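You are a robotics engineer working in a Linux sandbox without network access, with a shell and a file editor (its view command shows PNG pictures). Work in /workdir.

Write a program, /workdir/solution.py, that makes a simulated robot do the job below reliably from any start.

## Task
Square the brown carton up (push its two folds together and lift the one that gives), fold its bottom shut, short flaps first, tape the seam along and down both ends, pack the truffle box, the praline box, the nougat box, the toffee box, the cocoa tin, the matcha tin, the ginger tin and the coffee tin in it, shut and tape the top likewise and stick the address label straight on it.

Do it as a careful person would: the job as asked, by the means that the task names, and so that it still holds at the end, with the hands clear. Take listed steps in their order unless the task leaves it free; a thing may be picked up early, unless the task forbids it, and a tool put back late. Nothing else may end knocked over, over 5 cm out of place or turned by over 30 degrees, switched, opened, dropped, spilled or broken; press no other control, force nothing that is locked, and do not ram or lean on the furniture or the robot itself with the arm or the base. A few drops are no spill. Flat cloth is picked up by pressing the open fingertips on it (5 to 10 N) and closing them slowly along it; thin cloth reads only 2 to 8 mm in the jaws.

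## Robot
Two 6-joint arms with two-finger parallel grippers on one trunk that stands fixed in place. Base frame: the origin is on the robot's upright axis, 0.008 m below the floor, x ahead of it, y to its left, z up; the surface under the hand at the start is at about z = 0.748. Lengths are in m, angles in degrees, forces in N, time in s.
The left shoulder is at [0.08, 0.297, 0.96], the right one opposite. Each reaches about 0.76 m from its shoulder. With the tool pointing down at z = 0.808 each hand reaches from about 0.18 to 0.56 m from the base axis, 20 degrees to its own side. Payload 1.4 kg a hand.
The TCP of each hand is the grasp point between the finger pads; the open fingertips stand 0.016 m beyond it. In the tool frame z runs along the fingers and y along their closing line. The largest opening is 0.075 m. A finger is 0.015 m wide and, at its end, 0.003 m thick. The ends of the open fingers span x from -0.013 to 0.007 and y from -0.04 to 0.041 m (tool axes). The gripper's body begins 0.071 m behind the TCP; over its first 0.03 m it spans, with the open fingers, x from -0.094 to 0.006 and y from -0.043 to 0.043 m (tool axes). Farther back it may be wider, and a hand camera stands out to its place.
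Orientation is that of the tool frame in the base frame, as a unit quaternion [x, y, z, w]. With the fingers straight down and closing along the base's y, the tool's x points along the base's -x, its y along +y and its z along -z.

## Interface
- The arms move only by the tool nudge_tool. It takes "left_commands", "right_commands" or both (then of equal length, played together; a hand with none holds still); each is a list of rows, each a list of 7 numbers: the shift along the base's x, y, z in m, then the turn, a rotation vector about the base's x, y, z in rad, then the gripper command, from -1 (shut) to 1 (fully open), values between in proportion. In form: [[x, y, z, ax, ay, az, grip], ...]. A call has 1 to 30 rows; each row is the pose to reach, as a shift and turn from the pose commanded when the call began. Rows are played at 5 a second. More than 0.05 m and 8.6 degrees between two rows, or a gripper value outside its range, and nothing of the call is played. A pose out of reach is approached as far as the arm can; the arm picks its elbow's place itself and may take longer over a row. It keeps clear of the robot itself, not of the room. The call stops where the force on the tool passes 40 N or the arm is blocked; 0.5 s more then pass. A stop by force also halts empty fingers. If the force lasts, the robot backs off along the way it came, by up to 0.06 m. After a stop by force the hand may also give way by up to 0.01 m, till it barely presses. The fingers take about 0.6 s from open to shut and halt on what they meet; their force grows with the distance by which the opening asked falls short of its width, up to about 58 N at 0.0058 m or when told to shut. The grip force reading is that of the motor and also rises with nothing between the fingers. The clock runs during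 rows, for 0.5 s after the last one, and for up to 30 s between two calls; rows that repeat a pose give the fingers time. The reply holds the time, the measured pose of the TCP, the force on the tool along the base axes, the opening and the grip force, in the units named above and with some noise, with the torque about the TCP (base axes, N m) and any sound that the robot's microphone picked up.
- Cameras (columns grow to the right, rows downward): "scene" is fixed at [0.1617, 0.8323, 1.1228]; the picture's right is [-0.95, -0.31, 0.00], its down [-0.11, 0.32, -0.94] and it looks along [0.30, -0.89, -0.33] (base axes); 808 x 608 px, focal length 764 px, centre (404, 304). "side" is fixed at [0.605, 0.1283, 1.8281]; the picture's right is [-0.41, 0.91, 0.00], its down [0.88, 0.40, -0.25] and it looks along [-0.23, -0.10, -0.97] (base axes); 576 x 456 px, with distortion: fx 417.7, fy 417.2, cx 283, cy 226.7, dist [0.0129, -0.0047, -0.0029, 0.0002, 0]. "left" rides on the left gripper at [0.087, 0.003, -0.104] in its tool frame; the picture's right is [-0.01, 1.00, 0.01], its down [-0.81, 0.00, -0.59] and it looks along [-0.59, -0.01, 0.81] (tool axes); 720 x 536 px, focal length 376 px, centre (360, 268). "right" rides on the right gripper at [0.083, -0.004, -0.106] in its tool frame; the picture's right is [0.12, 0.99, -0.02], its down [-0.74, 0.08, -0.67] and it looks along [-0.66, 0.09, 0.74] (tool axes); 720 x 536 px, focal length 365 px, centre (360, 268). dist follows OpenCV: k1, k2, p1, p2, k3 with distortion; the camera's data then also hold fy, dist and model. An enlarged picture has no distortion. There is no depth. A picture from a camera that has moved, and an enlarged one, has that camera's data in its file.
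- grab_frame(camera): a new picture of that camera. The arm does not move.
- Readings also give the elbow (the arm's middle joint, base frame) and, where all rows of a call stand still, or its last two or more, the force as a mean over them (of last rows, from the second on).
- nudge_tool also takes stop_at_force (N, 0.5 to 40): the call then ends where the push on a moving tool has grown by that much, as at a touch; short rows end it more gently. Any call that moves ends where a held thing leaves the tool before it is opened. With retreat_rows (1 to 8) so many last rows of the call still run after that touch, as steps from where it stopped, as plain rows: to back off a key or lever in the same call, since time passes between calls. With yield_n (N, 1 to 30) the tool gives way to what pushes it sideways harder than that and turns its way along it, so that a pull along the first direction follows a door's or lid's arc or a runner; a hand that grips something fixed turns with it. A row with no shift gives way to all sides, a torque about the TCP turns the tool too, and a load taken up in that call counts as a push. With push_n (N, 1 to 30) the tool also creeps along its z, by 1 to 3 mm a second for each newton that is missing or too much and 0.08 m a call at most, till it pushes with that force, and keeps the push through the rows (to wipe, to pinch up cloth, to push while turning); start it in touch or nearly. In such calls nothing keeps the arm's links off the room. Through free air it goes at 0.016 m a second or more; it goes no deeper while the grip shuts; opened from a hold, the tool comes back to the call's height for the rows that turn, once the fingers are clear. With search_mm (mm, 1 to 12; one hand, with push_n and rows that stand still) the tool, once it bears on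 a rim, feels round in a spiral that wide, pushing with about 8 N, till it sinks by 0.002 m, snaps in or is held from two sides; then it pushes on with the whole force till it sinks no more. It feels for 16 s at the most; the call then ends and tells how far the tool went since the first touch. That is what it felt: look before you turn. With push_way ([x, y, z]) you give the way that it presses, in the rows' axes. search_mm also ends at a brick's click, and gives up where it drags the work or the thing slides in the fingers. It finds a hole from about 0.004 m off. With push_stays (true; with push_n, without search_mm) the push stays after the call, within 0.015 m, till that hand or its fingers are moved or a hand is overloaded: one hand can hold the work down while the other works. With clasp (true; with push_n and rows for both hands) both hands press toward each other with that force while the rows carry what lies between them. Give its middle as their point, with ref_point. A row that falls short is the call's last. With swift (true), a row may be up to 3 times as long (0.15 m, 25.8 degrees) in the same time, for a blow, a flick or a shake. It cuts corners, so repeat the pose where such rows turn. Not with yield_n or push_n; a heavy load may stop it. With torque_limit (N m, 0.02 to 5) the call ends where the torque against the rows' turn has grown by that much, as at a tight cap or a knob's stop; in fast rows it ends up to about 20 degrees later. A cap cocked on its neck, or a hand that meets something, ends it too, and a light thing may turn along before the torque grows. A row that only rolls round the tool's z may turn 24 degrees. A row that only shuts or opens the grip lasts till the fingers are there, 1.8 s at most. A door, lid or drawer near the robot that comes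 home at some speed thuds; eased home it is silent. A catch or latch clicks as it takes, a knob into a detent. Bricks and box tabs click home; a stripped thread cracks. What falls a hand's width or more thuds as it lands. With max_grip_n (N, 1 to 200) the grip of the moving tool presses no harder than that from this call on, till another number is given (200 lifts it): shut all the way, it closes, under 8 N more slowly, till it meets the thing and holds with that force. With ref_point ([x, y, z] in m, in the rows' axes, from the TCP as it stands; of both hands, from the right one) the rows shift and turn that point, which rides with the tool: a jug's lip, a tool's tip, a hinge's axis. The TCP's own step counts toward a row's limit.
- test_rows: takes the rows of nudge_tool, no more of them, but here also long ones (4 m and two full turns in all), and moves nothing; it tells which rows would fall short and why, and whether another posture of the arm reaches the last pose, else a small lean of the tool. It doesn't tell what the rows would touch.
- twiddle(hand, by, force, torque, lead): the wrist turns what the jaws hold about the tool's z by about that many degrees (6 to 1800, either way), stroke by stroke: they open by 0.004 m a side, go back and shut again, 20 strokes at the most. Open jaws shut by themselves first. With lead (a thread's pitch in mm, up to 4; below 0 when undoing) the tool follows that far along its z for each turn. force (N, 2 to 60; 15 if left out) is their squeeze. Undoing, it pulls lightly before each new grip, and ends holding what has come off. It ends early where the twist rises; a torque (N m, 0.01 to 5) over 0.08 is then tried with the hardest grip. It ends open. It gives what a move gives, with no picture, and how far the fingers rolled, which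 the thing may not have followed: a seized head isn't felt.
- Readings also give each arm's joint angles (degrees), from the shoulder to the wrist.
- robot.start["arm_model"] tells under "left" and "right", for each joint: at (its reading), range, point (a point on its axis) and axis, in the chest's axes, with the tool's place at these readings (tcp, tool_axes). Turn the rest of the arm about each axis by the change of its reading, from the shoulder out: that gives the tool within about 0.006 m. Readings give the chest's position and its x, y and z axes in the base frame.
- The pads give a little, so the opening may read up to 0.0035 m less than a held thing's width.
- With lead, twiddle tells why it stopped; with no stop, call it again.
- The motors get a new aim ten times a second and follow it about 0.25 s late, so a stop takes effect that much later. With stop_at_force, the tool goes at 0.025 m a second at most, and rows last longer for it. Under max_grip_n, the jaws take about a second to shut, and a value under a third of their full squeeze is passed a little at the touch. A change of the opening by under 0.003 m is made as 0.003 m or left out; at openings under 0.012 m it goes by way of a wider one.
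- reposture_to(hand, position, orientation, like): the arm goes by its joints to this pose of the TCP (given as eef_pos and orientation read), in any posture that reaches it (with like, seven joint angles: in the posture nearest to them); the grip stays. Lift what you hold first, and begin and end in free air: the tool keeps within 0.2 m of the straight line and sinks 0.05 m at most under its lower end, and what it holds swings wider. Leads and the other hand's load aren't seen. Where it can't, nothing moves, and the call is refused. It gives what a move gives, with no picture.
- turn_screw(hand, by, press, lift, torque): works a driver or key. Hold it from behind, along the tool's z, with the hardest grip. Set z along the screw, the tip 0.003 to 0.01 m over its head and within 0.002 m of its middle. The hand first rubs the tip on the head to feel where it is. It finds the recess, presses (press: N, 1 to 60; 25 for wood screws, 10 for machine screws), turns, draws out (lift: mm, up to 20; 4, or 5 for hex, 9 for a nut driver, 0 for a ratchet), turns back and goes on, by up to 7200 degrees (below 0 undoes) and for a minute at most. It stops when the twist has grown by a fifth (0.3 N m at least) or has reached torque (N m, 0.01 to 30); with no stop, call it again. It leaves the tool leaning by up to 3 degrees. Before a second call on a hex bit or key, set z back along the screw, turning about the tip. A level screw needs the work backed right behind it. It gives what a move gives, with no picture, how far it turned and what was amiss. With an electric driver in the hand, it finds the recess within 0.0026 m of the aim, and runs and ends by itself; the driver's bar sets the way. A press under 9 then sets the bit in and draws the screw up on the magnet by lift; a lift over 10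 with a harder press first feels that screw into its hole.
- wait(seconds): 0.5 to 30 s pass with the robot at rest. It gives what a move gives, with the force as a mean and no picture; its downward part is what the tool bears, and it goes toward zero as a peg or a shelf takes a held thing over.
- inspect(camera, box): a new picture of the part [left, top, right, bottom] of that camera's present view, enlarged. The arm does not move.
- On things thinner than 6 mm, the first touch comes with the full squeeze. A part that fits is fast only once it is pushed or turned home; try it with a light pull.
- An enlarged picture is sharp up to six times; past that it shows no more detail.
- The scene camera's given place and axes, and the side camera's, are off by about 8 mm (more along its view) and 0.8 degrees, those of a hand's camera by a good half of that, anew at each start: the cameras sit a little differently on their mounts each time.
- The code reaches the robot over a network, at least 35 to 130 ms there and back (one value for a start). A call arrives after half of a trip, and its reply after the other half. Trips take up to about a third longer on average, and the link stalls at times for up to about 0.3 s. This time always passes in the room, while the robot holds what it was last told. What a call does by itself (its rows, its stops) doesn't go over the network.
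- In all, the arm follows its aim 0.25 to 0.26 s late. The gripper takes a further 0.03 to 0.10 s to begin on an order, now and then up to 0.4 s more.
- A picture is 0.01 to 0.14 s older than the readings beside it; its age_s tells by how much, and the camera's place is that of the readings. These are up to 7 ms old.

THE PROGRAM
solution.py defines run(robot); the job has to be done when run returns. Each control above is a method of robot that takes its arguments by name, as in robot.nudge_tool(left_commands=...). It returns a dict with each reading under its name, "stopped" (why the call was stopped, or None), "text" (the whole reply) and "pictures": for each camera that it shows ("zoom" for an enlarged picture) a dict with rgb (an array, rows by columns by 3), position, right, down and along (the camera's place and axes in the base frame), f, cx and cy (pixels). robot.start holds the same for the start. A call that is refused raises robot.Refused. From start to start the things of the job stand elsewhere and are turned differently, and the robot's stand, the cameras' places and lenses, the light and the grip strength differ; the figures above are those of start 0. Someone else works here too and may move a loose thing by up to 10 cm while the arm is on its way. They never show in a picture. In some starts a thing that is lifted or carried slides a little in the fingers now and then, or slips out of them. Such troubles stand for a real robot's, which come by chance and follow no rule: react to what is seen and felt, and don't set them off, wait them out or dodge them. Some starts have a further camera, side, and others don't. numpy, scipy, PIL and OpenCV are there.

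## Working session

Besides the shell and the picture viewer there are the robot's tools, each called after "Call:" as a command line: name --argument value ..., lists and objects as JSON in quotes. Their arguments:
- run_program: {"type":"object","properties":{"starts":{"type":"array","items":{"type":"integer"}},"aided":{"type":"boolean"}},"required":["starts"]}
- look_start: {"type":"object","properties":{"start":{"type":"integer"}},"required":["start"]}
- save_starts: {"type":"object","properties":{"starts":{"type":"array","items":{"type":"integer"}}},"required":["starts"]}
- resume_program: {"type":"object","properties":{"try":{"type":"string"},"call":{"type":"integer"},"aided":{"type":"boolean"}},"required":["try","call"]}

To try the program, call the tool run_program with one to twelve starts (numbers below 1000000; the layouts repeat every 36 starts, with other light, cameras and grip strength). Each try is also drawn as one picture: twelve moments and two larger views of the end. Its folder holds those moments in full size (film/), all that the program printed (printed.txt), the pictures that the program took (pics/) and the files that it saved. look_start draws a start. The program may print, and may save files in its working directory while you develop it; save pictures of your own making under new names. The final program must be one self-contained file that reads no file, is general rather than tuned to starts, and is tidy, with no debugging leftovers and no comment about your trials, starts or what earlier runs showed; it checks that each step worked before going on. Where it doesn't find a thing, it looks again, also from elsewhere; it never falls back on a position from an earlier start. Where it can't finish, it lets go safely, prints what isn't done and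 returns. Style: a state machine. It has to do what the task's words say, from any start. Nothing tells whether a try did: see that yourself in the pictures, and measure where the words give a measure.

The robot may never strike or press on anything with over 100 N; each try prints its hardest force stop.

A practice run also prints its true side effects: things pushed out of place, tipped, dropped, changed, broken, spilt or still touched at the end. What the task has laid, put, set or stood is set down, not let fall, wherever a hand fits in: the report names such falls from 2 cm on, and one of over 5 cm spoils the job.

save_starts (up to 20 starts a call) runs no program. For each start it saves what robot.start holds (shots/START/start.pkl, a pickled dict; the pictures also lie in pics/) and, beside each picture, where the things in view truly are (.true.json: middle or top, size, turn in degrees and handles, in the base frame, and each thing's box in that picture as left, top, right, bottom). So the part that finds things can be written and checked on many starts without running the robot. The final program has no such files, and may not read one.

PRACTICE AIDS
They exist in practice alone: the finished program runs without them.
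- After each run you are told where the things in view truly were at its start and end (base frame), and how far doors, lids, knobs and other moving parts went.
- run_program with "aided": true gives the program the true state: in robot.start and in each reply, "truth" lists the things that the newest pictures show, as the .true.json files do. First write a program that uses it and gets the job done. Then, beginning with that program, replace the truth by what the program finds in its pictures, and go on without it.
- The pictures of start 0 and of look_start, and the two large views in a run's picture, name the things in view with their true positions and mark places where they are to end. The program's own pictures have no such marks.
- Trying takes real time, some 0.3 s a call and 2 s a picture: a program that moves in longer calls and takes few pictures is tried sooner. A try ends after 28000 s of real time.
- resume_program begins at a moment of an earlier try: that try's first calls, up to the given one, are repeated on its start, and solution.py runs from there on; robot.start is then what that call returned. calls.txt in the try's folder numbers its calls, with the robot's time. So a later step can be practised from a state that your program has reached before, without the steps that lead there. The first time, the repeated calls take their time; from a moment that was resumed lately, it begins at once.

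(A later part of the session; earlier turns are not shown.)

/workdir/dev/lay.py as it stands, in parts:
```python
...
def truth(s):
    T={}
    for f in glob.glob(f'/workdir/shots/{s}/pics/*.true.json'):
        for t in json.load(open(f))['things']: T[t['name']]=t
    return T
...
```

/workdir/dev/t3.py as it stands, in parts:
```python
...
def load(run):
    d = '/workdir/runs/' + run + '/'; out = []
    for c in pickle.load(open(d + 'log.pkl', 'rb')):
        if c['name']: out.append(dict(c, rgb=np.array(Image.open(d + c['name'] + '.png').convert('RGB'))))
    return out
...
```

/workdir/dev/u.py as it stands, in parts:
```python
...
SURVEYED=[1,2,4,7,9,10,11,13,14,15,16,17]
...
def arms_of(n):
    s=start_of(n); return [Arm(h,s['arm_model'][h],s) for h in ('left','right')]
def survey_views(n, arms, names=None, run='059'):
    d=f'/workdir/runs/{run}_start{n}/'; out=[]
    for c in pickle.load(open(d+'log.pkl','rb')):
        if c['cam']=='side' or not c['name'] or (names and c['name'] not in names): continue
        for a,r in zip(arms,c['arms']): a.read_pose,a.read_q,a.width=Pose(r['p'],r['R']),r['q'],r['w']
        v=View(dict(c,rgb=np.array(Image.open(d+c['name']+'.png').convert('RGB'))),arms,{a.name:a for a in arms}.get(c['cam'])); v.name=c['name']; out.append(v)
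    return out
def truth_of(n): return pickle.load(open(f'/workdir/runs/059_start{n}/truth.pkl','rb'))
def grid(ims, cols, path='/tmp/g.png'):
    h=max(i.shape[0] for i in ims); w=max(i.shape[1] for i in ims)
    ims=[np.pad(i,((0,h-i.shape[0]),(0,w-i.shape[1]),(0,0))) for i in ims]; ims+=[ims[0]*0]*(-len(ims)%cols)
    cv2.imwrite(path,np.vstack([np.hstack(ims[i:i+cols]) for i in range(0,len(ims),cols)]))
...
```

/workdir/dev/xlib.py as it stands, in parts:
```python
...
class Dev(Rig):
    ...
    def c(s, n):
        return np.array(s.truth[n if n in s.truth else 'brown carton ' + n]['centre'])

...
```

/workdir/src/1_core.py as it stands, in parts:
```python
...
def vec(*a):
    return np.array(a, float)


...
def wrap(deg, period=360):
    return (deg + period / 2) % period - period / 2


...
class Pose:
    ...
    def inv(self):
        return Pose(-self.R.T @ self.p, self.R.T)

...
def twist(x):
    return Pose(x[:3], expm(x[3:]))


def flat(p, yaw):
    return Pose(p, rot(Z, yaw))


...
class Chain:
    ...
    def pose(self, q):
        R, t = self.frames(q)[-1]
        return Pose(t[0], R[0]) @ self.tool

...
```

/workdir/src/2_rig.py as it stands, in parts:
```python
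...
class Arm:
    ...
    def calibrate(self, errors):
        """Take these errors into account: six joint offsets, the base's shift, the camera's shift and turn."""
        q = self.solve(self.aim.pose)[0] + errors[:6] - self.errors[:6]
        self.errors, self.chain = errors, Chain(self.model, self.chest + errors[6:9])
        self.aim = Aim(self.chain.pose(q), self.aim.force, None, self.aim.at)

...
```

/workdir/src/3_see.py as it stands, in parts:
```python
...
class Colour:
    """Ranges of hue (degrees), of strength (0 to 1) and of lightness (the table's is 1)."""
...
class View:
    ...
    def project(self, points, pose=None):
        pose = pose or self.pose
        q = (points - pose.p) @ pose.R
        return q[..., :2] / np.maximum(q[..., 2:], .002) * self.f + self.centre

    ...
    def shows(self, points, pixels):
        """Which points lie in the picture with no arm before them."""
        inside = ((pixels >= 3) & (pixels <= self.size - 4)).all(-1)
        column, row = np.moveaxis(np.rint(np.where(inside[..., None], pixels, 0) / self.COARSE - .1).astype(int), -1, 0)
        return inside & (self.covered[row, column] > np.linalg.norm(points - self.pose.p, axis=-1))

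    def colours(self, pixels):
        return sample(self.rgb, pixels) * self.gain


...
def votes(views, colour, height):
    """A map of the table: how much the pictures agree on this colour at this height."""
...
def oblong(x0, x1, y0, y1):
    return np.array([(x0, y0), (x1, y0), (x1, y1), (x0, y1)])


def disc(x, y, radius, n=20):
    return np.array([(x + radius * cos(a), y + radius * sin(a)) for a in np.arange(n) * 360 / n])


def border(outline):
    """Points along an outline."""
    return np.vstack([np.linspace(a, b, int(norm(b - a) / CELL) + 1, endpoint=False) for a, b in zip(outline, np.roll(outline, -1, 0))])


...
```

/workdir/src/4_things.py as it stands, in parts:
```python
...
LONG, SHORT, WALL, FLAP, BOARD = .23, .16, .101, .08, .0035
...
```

```bash
cd /workdir/dev; cat old/e6.py | head -40; echo; cat t3.py t7.py; python3 - <<'E'
import pickle
T=pickle.load(open('/workdir/runs/059_start1/truth.pkl','rb'))
for k,v in T.items(): print(v)
E
```

```text
def run(robot):
    b=resume(robot,'/workdir/runs/005_start0/keep_push.pkl')
    x=.387
    RL=rot(X,-24)@DOWN; RR=rot(X,24)@DOWN
    zl,zr=.7622,.7632
    hl,hr=.0015,.0085
    pl=vec(x,.170,zl+hl); pr=vec(x,-.245,zr+hr)
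    b.go(left=[(pl,RL)],right=[(pr,RR)],hold=1,say=False)
    cl,cr=pl.copy(),pr.copy()
    for i in range(3):
        cl[2]+=pl[2]-b.L.p[2]; cr[2]+=pr[2]-b.Rh.p[2]
        b.go(left=[(cl,RL)],right=[(cr,RR)],hold=1,say=False)
    print('heights',hl,hr,b.L.p[2]-zl,b.Rh.p[2]-zr)
    cl[1]=.162; cr[1]=-.238
    b.go(left=[(cl,RL)],right=[(cr,RR)],hold=1,step=.003,say=False)
    b.go(left=[loaded(b.L,cl,RL,(0,-6,0))],right=[loaded(b.Rh,cr,RR,(0,6,0))],hold=1,step=.005,turn=2)
    b.keep('touch')
    cr[2]+=.025
    for F in (6,9,12,15,18,21,24,27):
        b.go(left=[loaded(b.L,cl,RL,(0,-F,0))],right=[loaded(b.Rh,cr,RR,(0,F,0))],hold=3,step=.005,turn=2)
        b.pic('scene',f'b{F}'); b.show(F)
        if b.truth['brown carton left wall']['now']>25: break
    b.pic('side','c'); b.show()

exec(open('core.py').read()+open('rig.py').read()+open('see.py').read()+open('box.py').read()+open('gun.py').read()+open('xlib.py').read()+open('fold.py').read())
ch={h:Chain(MODEL[h],Pose((0,0,.96))) for h in ('left','right')}
def chk(h,pose,blocks,w=0):
    q,m=ch[h].solve(pose); c,r=ch[h].balls(q,hand_balls(w))
    return int(m), int(1e3*min((b.distance(c[0])-r).min() for b in blocks))
def both(pl,pr,wl=0,wr=0):
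    return int(1e3*gap_between(ch['left'].balls(ch['left'].solve(pl)[0],hand_balls(wl)),ch['right'].balls(ch['right'].solve(pr)[0],hand_balls(wr)))[0])
class Fake:
    """Ideal robot for dry runs."""
    class Refused(Exception): pass
    def __init__(s, keep=None, start=None):
        s.start = dict(pickle.load(open('/workdir/shots/0/start.pkl', 'rb'))) if start is None else start
        s.P = {h: Pose(s.start[h+'_eef_pos'], Rotation.from_quat(s.start[h+'_orientation']).as_matrix()) for h in ch}; s.w = {h: .075 for h in ch}; s.t = 0
        if keep:
            k = pickle.load(open('/workdir/runs/' + keep + '.pkl', 'rb'))
            for h, d in zip(ch, k['arms']): s.P[h] = Pose(*d['command']); s.w[h] = d['rest'][0]
        s.start.update(s.reply())
    def reply(s):
        r = dict(stopped=None, text='time', time=s.t)
        for h in ch:
            q = np.zeros(7); q[Chain.USED] = ch[h].solve(s.P[h])[0]
            r.update({h+'_eef_pos': s.P[h].p, h+'_orientation': Rotation.from_matrix(s.P[h].R).as_quat(), h+'_joint angles': np.degrees(q), h+'_ft_force': np.zeros(3), h+'_gripper_width': s.w[h], h+'_gripper_force': 0})
        return r
    def nudge_tool(s, **k):
        n = 0
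        for h in ch:
            if h+'_commands' in k:
                c = k[h+'_commands'][-1]; n = len(k[h+'_commands'])
                s.P[h] = Pose(s.P[h].p + c[:3], expm(c[3:6]) @ s.P[h].R); s.w[h] = (c[6]+1)/2*.075
        s.t += n*.2+.7
        return s.reply()
def dry(script, keep=None):
    g = globals(); exec(open(script).read(), g)
    STIFFNESS[:] = 1e6
    Dev.pic = lambda *a, **k: None; Dev.keep = lambda *a: None; Dev.say = lambda *a: None; Dev.brief = lambda *a, **k: None
    f = Fake(keep); g['run'](f); print('dry ok', round(f.t))
def project(c, P):
    Q = (np.atleast_2d(P) - c['position']) @ np.array([c[k] for k in ('right', 'down', 'along')]).T
    return Q[:, :2] / Q[:, 2:] * c['f'] + [c['cx'], c['cy']]
def draw_carton(img, c, C, col=(0, 255, 0)):
    for side, f in C.folds.items():
        h = C.hinge(side)[2]
        for F, z in ((C.flap(side, f), FLAP), (C.flap(side, 0), -WALL)):
            P = F @ np.array([(BOARD / 2, -h, 0), (BOARD / 2, h, 0), (BOARD / 2, h, z), (BOARD / 2, -h, z)])
            cv2.polylines(img, [np.round(project(c, P) * 4).astype(np.int32)], True, col, 1, cv2.LINE_AA, 2)
def load(run):
    d = '/workdir/runs/' + run + '/'; out = []
    for c in pickle.load(open(d + 'log.pkl', 'rb')):
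        if c['name']: out.append(dict(c, rgb=np.array(Image.open(d + c['name'] + '.png').convert('RGB'))))
    return out
def hand_view(c, doubt=(.008, .06)):
    v = View(c); v.name = c['name']
    if c['cam'] in ch:
        a = c['arms'][c['cam'] == 'right']; v.tool = Pose(a['p'], a['R']); v.q = ch[c['cam']].solve(v.tool)[0]; v.cam = c['cam']; v.focus = .13; v.doubt = np.repeat(doubt, 3)
    return v
def show(fit, cols=3, w=560, which=None, path='/tmp/g.png'):
    ims = []
    for k, (v, px, nm, off, pl) in enumerate(sum([f.found for f in fit], []) if isinstance(fit, list) else fit.found):
        if which is not None and k not in which: continue
        im = np.clip(v.rgb[:, :, ::-1], 0, 255).astype(np.uint8); s = w / im.shape[1]; im = cv2.resize(im, None, fx=s, fy=s, interpolation=cv2.INTER_AREA)
        for p, o, t in zip((px + .5) * s - .5, off, pl):
            cv2.circle(im, tuple(np.round(p * 8).astype(int).tolist()), 9, (0, 255, 0) if t > .4 and abs(o) < 1.5 else (0, 0, 255) if t > .4 else (255, 0, 0), -1, cv2.LINE_AA, 3)
        cv2.putText(im, getattr(v, 'name', ''), (3, 14), 0, .5, (0, 255, 255), 1); ims.append(im)
    h = max(i.shape[0] for i in ims); ims = [np.pad(i, ((0, h - i.shape[0]), (0, 0), (0, 0))) for i in ims]
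    ims += [ims[0] * 0] * (-len(ims) % cols)
    cv2.imwrite(path, np.vstack([np.hstack(ims[i:i + cols]) for i in range(0, len(ims), cols)]))
def lying(x, y, z, yaw, corner):
    """Carton lying on its front wall, whose middle is at x, y; z is the table; yaw toward the right end."""
    R = np.column_stack([heading(yaw), Z, np.cross(heading(yaw), Z)])
    return Carton(Pose(vec(x, y, z + BOARD) + R @ (heading(corner) * SHORT / 2 + Z * WALL / 2), R), WALL, corner)
from t3 import *
L=ch['left']; zt=.74
A=attitudes(5); A=A[(A[:,2,2]<-.7)&(abs(A[:,2,1])<sin(21))]
H=hand_balls(.052)
def study(r,rel,h=.022,open_side=None):
    C=Carton(flat(vec(.06,.3,zt+.1045)+heading(-35)*r,-35-rel),.1045)
    if open_side: C.folds[open_side]=-50
    B=C.blocks(); off=np.einsum('nij,kj->nki',A,H[:,:3]-TIP); out=[]
    for y in (.052,.028,0,-.028,-.052):
        row=[]
        for x in (-.029,0,.029):
            p=C.pose@vec(x,y,h-.1045); Q,m=L.solve_all(p-A@TIP,A); k=m>3
            if not k.any(): row.append(-99); continue
            g=np.min([(b.distance(off[k]+p)-H[:,3]).min(1) for b in B],0)
            q=(off[k]+p-C.pose.p)@C.pose.R; low=q[:,:,2]<(.08 if not open_side else 0)
            g=np.minimum(g,np.where(low,np.minimum(.115-abs(q[:,:,0]),.08-abs(q[:,:,1]))-H[:,3],1).min(1))
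            row.append(int(g.max()*1e3))
        out.append('%4d%4d%4d'%tuple(row))
    return out
if __name__=='__main__':
  for r in (.38,.44,.48,.52):
    print('r',r); o=[study(r,rel) for rel in (0,30,60,90)]
    for rows in zip(*o): print('  |'.join(rows))
{'name': 'brown carton', 'centre': [0.449, 0.033, 0.741], 'size': [0.23, 0.101, 0.004], 'yaw': -77.0, 'tilt': 0, 'foot_top_z': [0.739, 0.743]}
{'name': 'truffle box', 'centre': [0.644, 0.073, 0.757], 'size': [0.046, 0.046, 0.036], 'yaw': 122.0, 'tilt': 0, 'foot_top_z': [0.739, 0.775]}
{'name': 'brown carton inside', 'top': [0.406, 0.023, 0.823], 'size': [0.218, 0.148], 'yaw': -77.0}
{'name': 'praline box', 'centre': [0.416, 0.324, 0.757], 'size': [0.046, 0.046, 0.036], 'yaw': 47.0, 'tilt': 0, 'foot_top_z': [0.739, 0.775]}
{'name': 'nougat box', 'centre': [0.547, 0.418, 0.757], 'size': [0.046, 0.046, 0.036], 'yaw': -84.0, 'tilt': 0, 'foot_top_z': [0.739, 0.775]}
{'name': 'toffee box', 'centre': [0.671, 0.206, 0.757], 'size': [0.046, 0.046, 0.036], 'yaw': -5.0, 'tilt': 0, 'foot_top_z': [0.739, 0.775]}
{'name': 'cocoa tin', 'centre': [0.755, 0.239, 0.758], 'size': [0.047, 0.047, 0.037], 'yaw': -164.0, 'tilt': 0, 'foot_top_z': [0.739, 0.776]}
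{'name': 'matcha tin', 'centre': [0.541, 0.311, 0.758], 'size': [0.047, 0.047, 0.037], 'yaw': -94.0, 'tilt': 0, 'foot_top_z': [0.739, 0.776]}
{'name': 'ginger tin', 'centre': [0.357, 0.407, 0.758], 'size': [0.047, 0.047, 0.037], 'yaw': -153.0, 'tilt': 0, 'foot_top_z': [0.739, 0.776]}
{'name': 'coffee tin', 'centre': [0.512, 0.193, 0.758], 'size': [0.047, 0.047, 0.037], 'yaw': 143.0, 'tilt': 0, 'foot_top_z': [0.739, 0.776]}
{'name': 'address label', 'centre': [0.443, -0.511, 0.814], 'size': [0.065, 0.1, 0.0], 'yaw': -115.0, 'tilt': 0, 'foot_top_z': [0.814, 0.815]}
{'name': 'label feeder', 'centre': [0.473, -0.525, 0.777], 'size': [0.12, 0.118, 0.075], 'yaw': -115.0, 'tilt': 0, 'foot_top_z': [0.739, 0.814]}
{'name': 'red tape gun', 'centre': [0.495, -0.345, 0.768], 'size': [0.307, 0.125, 0.058], 'yaw': -4.0, 'tilt': 0, 'foot_top_z': [0.739, 0.797], 'handles': [[0.401, -0.355, 0.768]]}
{'name': 'brown carton right bottom flap', 'centre': [0.407, -0.177, 0.744], 'handles': [[0.37, -0.159, 0.743]], 'moves': 'turns', 'axis': [-0.22, 0.97, -0.03], 'pivot': [0.447, -0.168, 0.744], 'now': -0.0, 'shut_open': [90.0, 0.0]}
{'name': 'brown carton back bottom flap', 'centre': [0.395, -0.143, 0.751], 'handles': [[0.372, -0.187, 0.751]], 'moves': 'turns', 'axis': [0.22, -0.98, 0.0], 'pivot': [0.435, -0.134, 0.751], 'now': 0.0, 'shut_open': [90.0, 0.0]}
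{'name': 'brown carton left wall', 'centre': [0.442, 0.067, 0.748], 'moves': 'turns', 'axis': [-0.98, -0.22, 0.0], 'pivot': [0.459, -0.011, 0.749], 'now': 2.0, 'shut_open': [90.0, 0.0]}
{'name': 'brown carton front bottom flap', 'centre': [0.36, 0.013, 0.741], 'handles': [[0.321, 0.042, 0.741]], 'moves': 'turns', 'axis': [-0.22, 0.98, 0.0], 'pivot': [0.4, 0.022, 0.741], 'now': 0.0, 'shut_open': [90.0, 0.0]}
{'name': 'brown carton back wall', 'centre': [0.484, -0.123, 0.751], 'moves': 'turns', 'axis': [-0.98, -0.22, 0.0], 'pivot': [0.51, -0.235, 0.749], 'now': 178.0, 'shut_open': [90.0, 0.0]}
{'name': 'brown carton left bottom flap', 'centre': [0.356, 0.048, 0.748], 'handles': [[0.33, 0.016, 0.749]], 'moves': 'turns', 'axis': [0.22, -0.97, 0.03], 'pivot': [0.396, 0.057, 0.748], 'now': 0.0, 'shut_open': [90.0, 0.0]}
{'name': 'brown carton left top flap', 'centre': [0.527, 0.086, 0.748], 'handles': [[0.558, 0.093, 0.748]], 'moves': 'turns', 'axis': [-0.22, 0.97, -0.03], 'pivot': [0.487, 0.077, 0.748], 'now': 0.0, 'shut_open': [90.0, 0.0]}
{'name': 'brown carton front top flap', 'centre': [0.538, 0.053, 0.741], 'handles': [[0.57, 0.06, 0.741]], 'moves': 'turns', 'axis': [0.22, -0.98, 0.0], 'pivot': [0.499, 0.044, 0.741], 'now': 0.0, 'shut_open': [90.0, 0.0]}
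{'name': 'brown carton right wall', 'centre': [0.492, -0.158, 0.744], 'moves': 'turns', 'axis': [-0.98, -0.22, 0.0], 'pivot': [0.475, -0.079, 0.743], 'now': 2.0, 'shut_open': [90.0, 0.0]}
```

View /workdir/start0/pics/000_side.png

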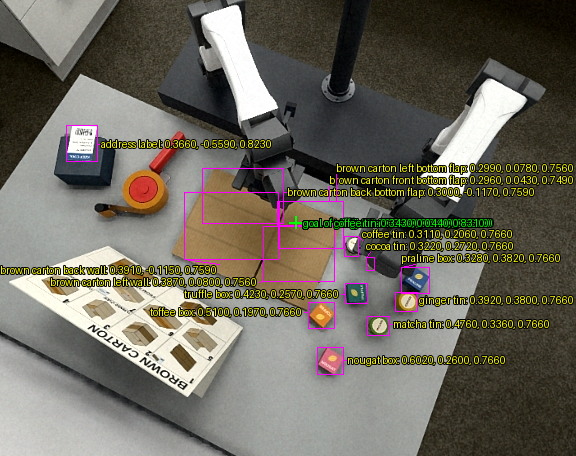

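```bash
cd /workdir/dev; cat v.sh grid.py q mk.sh; cat lay.py; ls ../runs/059_start1; cat > /tmp/a.py <<'E'
from u import *
arms=arms_of(1); V=survey_views(1,arms)
print([v.name for v in V])
grid([cv2.resize(v.rgb[:,:,::-1],(480,357),interpolation=cv2.INTER_AREA) for v in V if v.name in ('left0','left1','left2','left4','right0','right1','right2','right4','scene')],3)
E
./q < /tmp/a.py
```

```text
#!/bin/bash
cd /workdir/runs; cd $(ls -d * | tail -1); c=$1; w=$2; shift; shift; python3 ../../dev/grid.py $c $w $(for f in "$@"; do echo $f.png; done) 2>/dev/null
import sys, cv2, numpy as np
# usage: grid.py cols width files...   -> /tmp/g.png
cols,w=int(sys.argv[1]),int(sys.argv[2]); ims=[]
for f in sys.argv[3:]:
    im=cv2.imread(f)
    if im is None: print('missing',f); continue
    h=int(w*0.75); s=min(w/im.shape[1],h/im.shape[0]); im=cv2.resize(im,None,fx=s,fy=s,interpolation=cv2.INTER_AREA)
    g=np.mean(im)
    if g<95: im=(255*(im/255.)**0.75).astype(np.uint8)
    c=np.zeros((h,w,3),np.uint8); c[:im.shape[0],:im.shape[1]]=im[:h,:w]
    cv2.putText(c,f.split('/')[-1][:-4],(4,16),0,.55,(0,255,255),1,cv2.LINE_AA); ims.append(c)
while len(ims)%cols: ims.append(np.zeros_like(ims[0]))
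cv2.imwrite('/tmp/g.png',np.vstack([np.hstack(ims[i:i+cols]) for i in range(0,len(ims),cols)]))
#!/bin/bash
cd /workdir/dev; python3 -
#!/bin/bash
cd /workdir/dev; cat core.py rig.py see.py box.py gun.py xlib.py fold.py "$@" > ../solution.py; python3 -m py_compile ../solution.py && rm -rf ../__pycache__
import json,glob,numpy as np,cv2,math,pickle
def truth(s):
    T={}
    for f in glob.glob(f'/workdir/shots/{s}/pics/*.true.json'):
        for t in json.load(open(f))['things']: T[t['name']]=t
    return T
if __name__=='__main__':
  ims=[]
  for s in range(18):
    T=truth(s); T={**truth(s+36),**T}; S=330
    st=pickle.load(open(f'/workdir/shots/{s}/start.pkl','rb')); c=st['pictures']['side']
    zt=T['brown carton']['foot_top_z'][0]
    v,u=np.mgrid[0:int(.9*S),0:int(1.4*S)]
    P=np.stack([.95-v/S,.65-u/S,np.full(u.shape,zt)],-1)-c['position']
    Q=P@np.array([c['right'],c['down'],c['along']]).T
    im=cv2.remap(c['rgb'][...,::-1],(Q[...,0]/Q[...,2]*c['f']+c['cx']).astype('f4'),(Q[...,1]/Q[...,2]*c['f']+c['cy']).astype('f4'),cv2.INTER_LINEAR)
    im=np.clip(im*(140/np.percentile(im,70)),0,255).astype('u1').copy()
    px=lambda x,y:(int((.65-y)*S),int((.95-x)*S))
    for n,t in T.items():
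        if n.endswith(('tin','box')): cv2.circle(im,px(*t['centre'][:2]),9,(0,255,0),1)
    cv2.circle(im,px(.40,-.03),int(.14*S),(255,0,0),1)
    for y in (.3,-.3): cv2.circle(im,px(.06,y),int(.48*S),(0,0,255),1)
    cv2.putText(im,str(s),(4,16),0,.6,(0,255,255),2); ims.append(im)
  cv2.imwrite('/tmp/g.png',np.vstack([np.hstack(ims[i:i+3]) for i in range(0,9,3)]))
  cv2.imwrite('/tmp/h.png',np.vstack([np.hstack(ims[i:i+3]) for i in range(9,18,3)]))
calls.txt
film
film.png
left0.png
left1.png
left10.png
left11.png
left12.png
left13.png
left2.png
left3.png
left4.png
left5.png
left6.png
left9.png
log.pkl
pics
printed.txt
right0.png
right1.png
right10.png
right11.png
right12.png
right13.png
right2.png
right3.png
right4.png
right5.png
right6.png
right9.png
scene.png
side.png
solution.py
truth.pkl
['left0', 'right0', 'left1', 'right1', 'left2', 'right2', 'left3', 'right3', 'left4', 'right4', 'scene', 'left5', 'right5', 'left6', 'right6', 'left9', 'right9', 'left10', 'right10', 'left11', 'right11', 'left12', 'right12', 'left13', 'right13']
```

View /tmp/g.png

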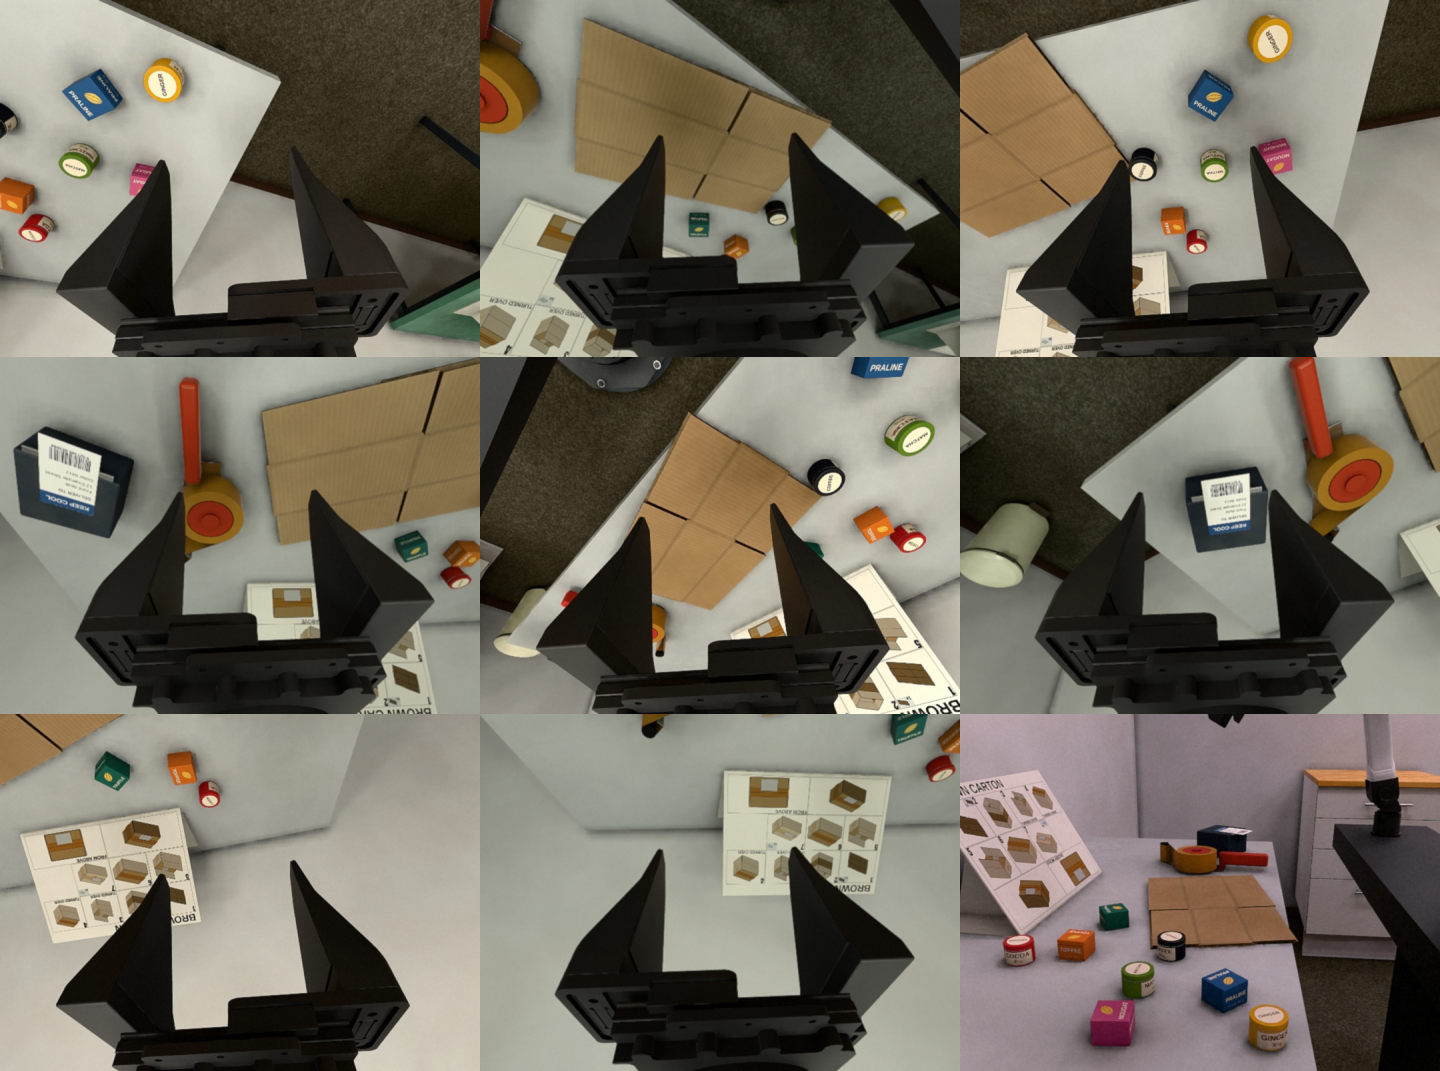

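```bash
cd /workdir/dev; cat >> u.py <<'E'
def calibrated(n):
    x=pickle.load(open('/workdir/dev/cal.pkl','rb'))[n]; arms=arms_of(n)
    arms[0].calibrate(x[4:19]); arms[1].calibrate(x[19:34]); V=survey_views(n,arms)
    for v in V:
        if not v.arm: v.pose=v.given@twist(x[34:])
    T=truth_of(n); t=T['brown carton']; G=flat(x[:3],x[3])@flat(vec(*t['centre'])-Z*BOARD/2,t['yaw']).inv()
    return arms,V,x,{k:flat(G@t['centre'],t['yaw']) for k,t in T.items() if 'yaw' in t and 'centre' in t}
E
cat > /tmp/a.py <<'E'
from u import *
S={}
def hsv(c): return cv2.cvtColor(c[None].astype('f4'),cv2.COLOR_RGB2HSV)[0]
def P3(o,z): return np.column_stack([o,np.full(len(o),z)])
for n in SURVEYED:
    arms,V,x,T=calibrated(n)
    probes={k:P@P3(disc(0,0,.021),.0185) for k,P in T.items() if k.endswith('tin')}
    probes.update({k:P@P3(disc(0,0,.017),.018) for k,P in T.items() if k.endswith('box')})
    probes['lid']=T['cocoa tin']@P3(disc(0,0,.012),.0185)
    G=T['red tape gun']; probes['roll']=G@P3(disc(.038,.009,.046),.025); probes['hub']=G@P3(disc(.038,.009,.025),.025); probes['handle']=G@np.linspace((-.14,-.0165,.01),(-.04,-.0165,.01),20)
    probes['feeder']=T['label feeder']@P3(border(oblong(-.05,.05,.035,.05)),.035); probes['label']=T['address label']@P3(border(oblong(-.028,.028,-.047,.02)),0)
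    probes['carton']=T['brown carton']@P3(disc(.08,0,.08),.005)
    for v in V:
        for k,p in probes.items():
            px=v.project(p); s=v.shows(p,px)
            if s.mean()>.9: S.setdefault(k,[]).append([*hsv(np.median(v.colours(px[s][None])[0],0)[None])[0],v.arm is None])
for k,a in S.items():
    a=np.array(a); a[:,0]=(a[:,0]+15)%360-15
    for sc in (0,1):
        b=a[a[:,3]==sc]
        if len(b): print(k.ljust(12) if not sc else '   | scene',len(b),'H',np.percentile(b[:,0],[4,50,96]).round(),'S',np.percentile(b[:,1],[4,50,96]).round(2),'V',np.percentile(b[:,2],[4,50,96]).round(2),end='')
    print()
E
./q < /tmp/a.py
```

```text
Traceback (most recent call last):
  File "<stdin>", line 11, in <module>
KeyError: 'label feeder'
```

```bash
cd /workdir/dev; sed -i "s/probes\['feeder'\]=T\['label feeder'\]@P3(border(oblong(-.05,.05,.035,.05)),.035)/probes['feeder']=T['address label']@P3(border(oblong(-.05,.05,.065,.08)),0)/" /tmp/a.py; ./q < /tmp/a.py; ./q <<'E'
from u import *
for n in SURVEYED:
    T=truth_of(n); print(n,[k for k in T if 'carton' not in k and not k.endswith(('tin','box'))],len([k for k in T if k.endswith(('tin','box'))]), (flat(T['address label']['centre'],T['address label']['yaw']).inv()@T['label feeder']['centre']) if 'label feeder' in T else '')
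E
```

```text
cocoa tin    95 H [-2.  6. 29.] S [0.02 0.32 0.74] V [0.84 1.06 1.3 ]   | scene 11 H [ 3. 13. 34.] S [0.04 0.29 0.72] V [0.84 1.05 1.19]
matcha tin   88 H [ 68.  83. 126.] S [0.02 0.2  0.56] V [0.69 0.93 1.17]   | scene 11 H [ 48.  82. 153.] S [0.01 0.14 0.66] V [0.44 0.91 1.03]
ginger tin   90 H [22. 37. 48.] S [0.15 0.46 0.83] V [0.97 1.27 1.61]   | scene 10 H [15. 36. 48.] S [0.2  0.34 0.61] V [0.63 1.17 1.39]
praline box  80 H [209. 217. 227.] S [0.12 0.52 0.72] V [0.66 0.83 1.04]   | scene 12 H [177. 216. 226.] S [0.08 0.39 0.69] V [0.69 0.81 0.93]
lid          108 H [13. 35. 63.] S [0.08 0.15 0.19] V [1.1  1.45 1.91]   | scene 11 H [22. 29. 54.] S [0.05 0.18 0.21] V [1.01 1.55 1.81]
coffee tin   88 H [  1.  50. 291.] S [0.   0.04 0.23] V [0.26 0.79 1.08]   | scene 12 H [  3.  57. 253.] S [0.01 0.04 0.63] V [0.21 0.65 0.98]
truffle box  94 H [ 86. 160. 178.] S [0.06 0.37 0.65] V [0.48 0.66 0.94]   | scene 12 H [ 94. 147. 174.] S [0.05 0.23 0.55] V [0.55 0.66 0.91]
toffee box   88 H [23. 26. 32.] S [0.54 0.74 0.87] V [1.03 1.24 1.52]   | scene 12 H [23. 28. 42.] S [0.5  0.71 0.85] V [0.92 1.3  1.4 ]
handle       68 H [-2.  3. 12.] S [0.63 0.79 0.89] V [0.84 1.13 1.46]   | scene 12 H [ 1.  4. 11.] S [0.75 0.82 0.94] V [0.84 0.95 1.23]
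feeder       49 H [203. 211. 224.] S [0.03 0.22 0.34] V [0.31 0.45 0.68]   | scene 12 H [199. 213. 220.] S [0.05 0.26 0.36] V [0.27 0.45 0.73]
label        40 H [  2.  37. 315.] S [0.01 0.03 0.08] V [1.25 1.52 1.81]   | scene 12 H [ 26.  70. 266.] S [0.01 0.02 0.04] V [1.14 1.29 1.77]
carton       112 H [29. 34. 37.] S [0.42 0.47 0.52] V [0.84 1.02 1.24]   | scene 12 H [32. 34. 39.] S [0.43 0.49 0.51] V [0.85 1.01 1.15]
roll         67 H [29. 33. 38.] S [0.6  0.76 0.88] V [0.94 1.07 1.32]   | scene 12 H [29. 32. 36.] S [0.55 0.73 0.86] V [0.89 1.06 1.2 ]
hub          82 H [-1.  4. 11.] S [0.64 0.78 0.87] V [0.94 1.08 1.35]   | scene 12 H [ 2.  5. 11.] S [0.65 0.78 0.9 ] V [0.88 1.1  1.19]
nougat box   75 H [-14.  -3. 345.] S [0.25 0.45 0.53] V [1.02 1.28 1.48]   | scene 11 H [-14.  -6. 343.] S [0.18 0.45 0.57] V [0.91 1.23 1.41]
1 ['address label', 'label feeder', 'red tape gun'] 8 [ 0.     0.033 -0.037]
2 ['address label', 'red tape gun', 'label feeder'] 8 [-0.     0.033 -0.038]
4 ['address label', 'red tape gun', 'label feeder'] 8 [-0.001  0.033 -0.037]
7 ['address label', 'red tape gun', 'label feeder'] 8 [ 0.     0.032 -0.037]
9 ['address label', 'red tape gun', 'label feeder'] 8 [-0.     0.033 -0.038]
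10 ['address label', 'red tape gun'] 8 
11 ['address label', 'red tape gun'] 8 
13 ['address label', 'red tape gun', 'label feeder'] 8 [ 0.     0.033 -0.038]
14 ['address label', 'red tape gun', 'label feeder'] 8 [-0.001  0.032 -0.037]
15 ['address label', 'red tape gun', 'label feeder'] 8 [-0.     0.032 -0.038]
16 ['address label', 'red tape gun', 'label feeder'] 8 [ 0.     0.033 -0.037]
17 ['address label', 'label feeder', 'red tape gun'] 8 [-0.001  0.033 -0.038]
```

```bash
cd /workdir/dev; cat > /tmp/a.py <<'E'
from u import *
S={}; ims={}
for n in SURVEYED:
    arms,V,x,T=calibrated(n)
    for k,P in T.items():
        if not k.endswith(('tin','box')): continue
        best=None
        for v in V:
            p=P.p[None]+np.array([(0,0,0),(.02,0,0),(-.02,0,0),(0,.02,0),(0,-.02,0)]); px=v.project(p)
            if not v.shows(p,px).all(): continue
            r=.022*v.f/((P.p-v.pose.p)@v.pose.R[:,2])
            g=np.stack(np.meshgrid(*[np.linspace(-1,1,24)]*2),-1)
            h=cv2.cvtColor(v.colours(px[0]+g*r),cv2.COLOR_RGB2HSV).reshape(-1,3)
            if best is None or r>best[0]: best=(r,np.clip(v.colours(px[0]+np.stack(np.meshgrid(*[np.linspace(-1,1,110)]*2),-1)*r*2.2)*160,0,255).astype('u1')[...,::-1])
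            if k=='coffee tin': S.setdefault(k,[]).append([0,np.median(h[h[:,2]<np.percentile(h[:,2],25),1]),*np.percentile(h[:,2],[5,25])]); continue
            h=h[h[:,1]>.3]
            if len(h)<60: continue
            d=abs(wrap(h[:,:1]-h[:,0])); m=h[(d<6).sum(1).argmax(),0]; h=h[abs(wrap(h[:,0]-m))<10]
            S.setdefault(k,[]).append([(m+15)%360-15,np.median(h[:,1]),*np.percentile(h[:,2],[10,90])])
        ims.setdefault(k,[]).append(best[1])
for k,a in S.items():
    b=np.array(a); print(k.ljust(12),len(b),*[np.percentile(b[:,i],[4,50,96]).round(2) for i in range(4)])
grid(sum(ims.values(),[]),12)
E
./q < /tmp/a.py
```

```text
truffle box  104 [160.21 168.04 174.6 ] [0.47 0.65 0.8 ] [0.2  0.32 0.46] [0.47 0.59 0.75]
praline box  95 [210.62 215.64 221.11] [0.54 0.7  0.86] [0.24 0.43 0.62] [0.65 0.83 1.04]
nougat box   89 [-14.4  340.12 344.82] [0.45 0.53 0.69] [0.45 0.67 0.98] [0.98 1.28 1.53]
toffee box   103 [22.84 28.42 33.18] [0.7  0.84 0.9 ] [0.52 0.74 0.98] [1.11 1.33 1.61]
cocoa tin    115 [ 1.64  6.43 12.18] [0.65 0.8  0.94] [0.48 0.67 0.89] [0.76 1.08 1.43]
matcha tin   102 [77.98 83.53 89.61] [0.51 0.73 0.89] [0.32 0.46 0.62] [0.52 0.78 0.96]
ginger tin   106 [36.27 40.46 45.38] [0.57 0.81 0.94] [0.53 0.79 1.06] [1.04 1.37 1.74]
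coffee tin   106 [0. 0. 0.] [nan nan nan] [0.03 0.09 0.18] [0.06 0.17 0.47]
numpy/_core/fromnumeric.py:3860: RuntimeWarning: Mean of empty slice.
  return _methods._mean(a, axis=axis, dtype=dtype,
numpy/_core/_methods.py:144: RuntimeWarning: invalid value encountered in divide
  ret = ret.dtype.type(ret / rcount)
```

View /tmp/g.png

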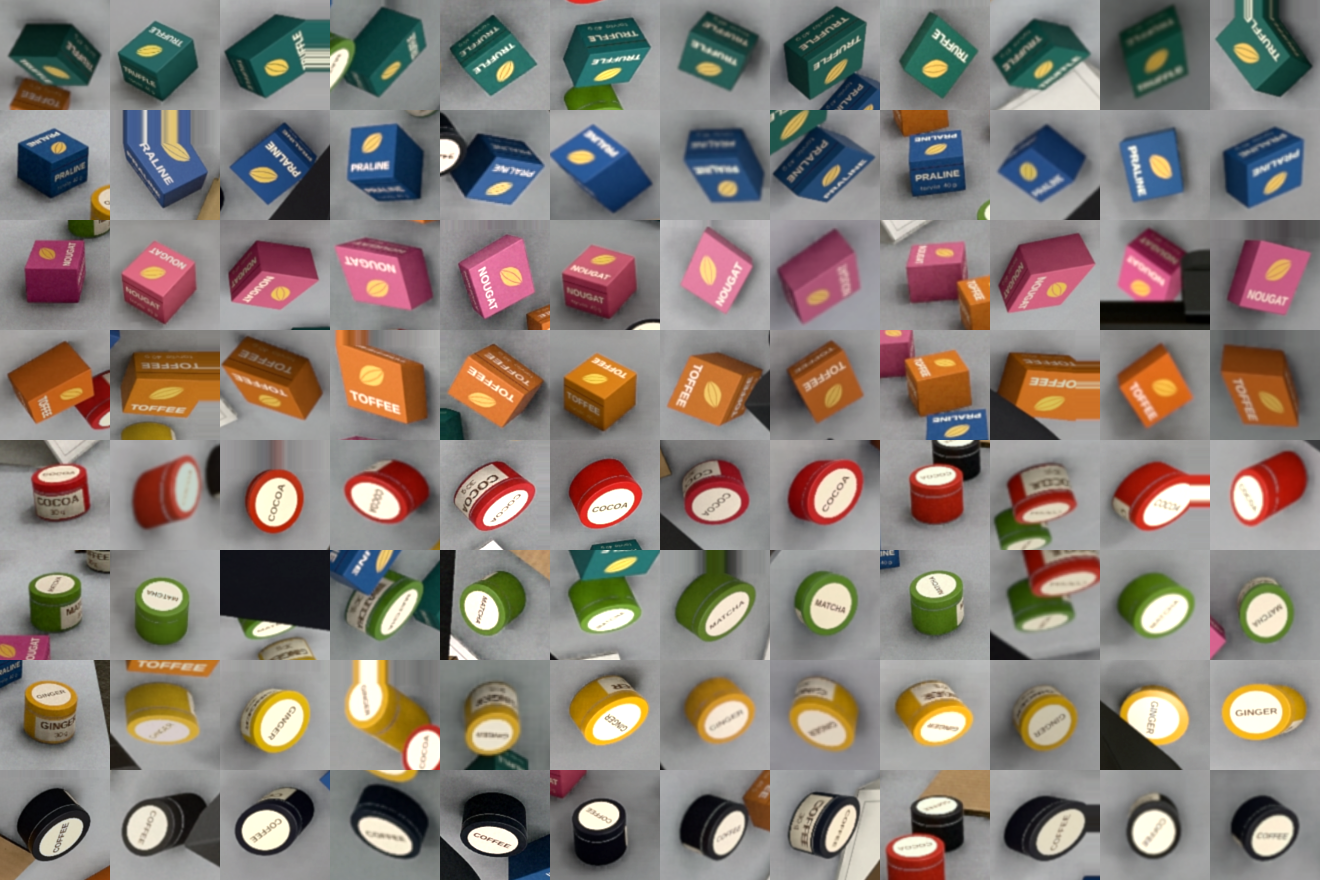

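```bash
cd /workdir/dev; cat > /tmp/a.py <<'E'
from u import *
ims=[]
GREY=Colour(None,(-1,.13),(.62,1.25)); CREAM=Colour((20,75),(.02,.25),(1.1,9))
for n in SURVEYED[:9]:
    arms,V,x,T=calibrated(n); P=CELLS+Z*x[2]; A=[]
    for v in V:
        px=v.project(P); A.append(np.where(v.shows(P,px)[...,None],v.colours(px),np.nan))
    m=np.nan_to_num(np.nanmedian(A,0)); im=np.clip(m*150,0,255).astype('u1')[::-1,::-1,::-1].copy()
    g=votes(V,GREY,x[2])[::-1,::-1]
    cs,_=cv2.findContours((g>.4).astype('u1'),cv2.RETR_LIST,cv2.CHAIN_APPROX_NONE); cv2.drawContours(im,cs,-1,(0,255,0),1)
    im=cv2.resize(im,None,fx=1.4,fy=1.4); cv2.putText(im,str(n),(3,14),0,.5,(0,255,255),1); ims.append(im)
grid(ims,3)
E
./q < /tmp/a.py 2>&1 | grep -v -i warn
```

```text
(no output)
```

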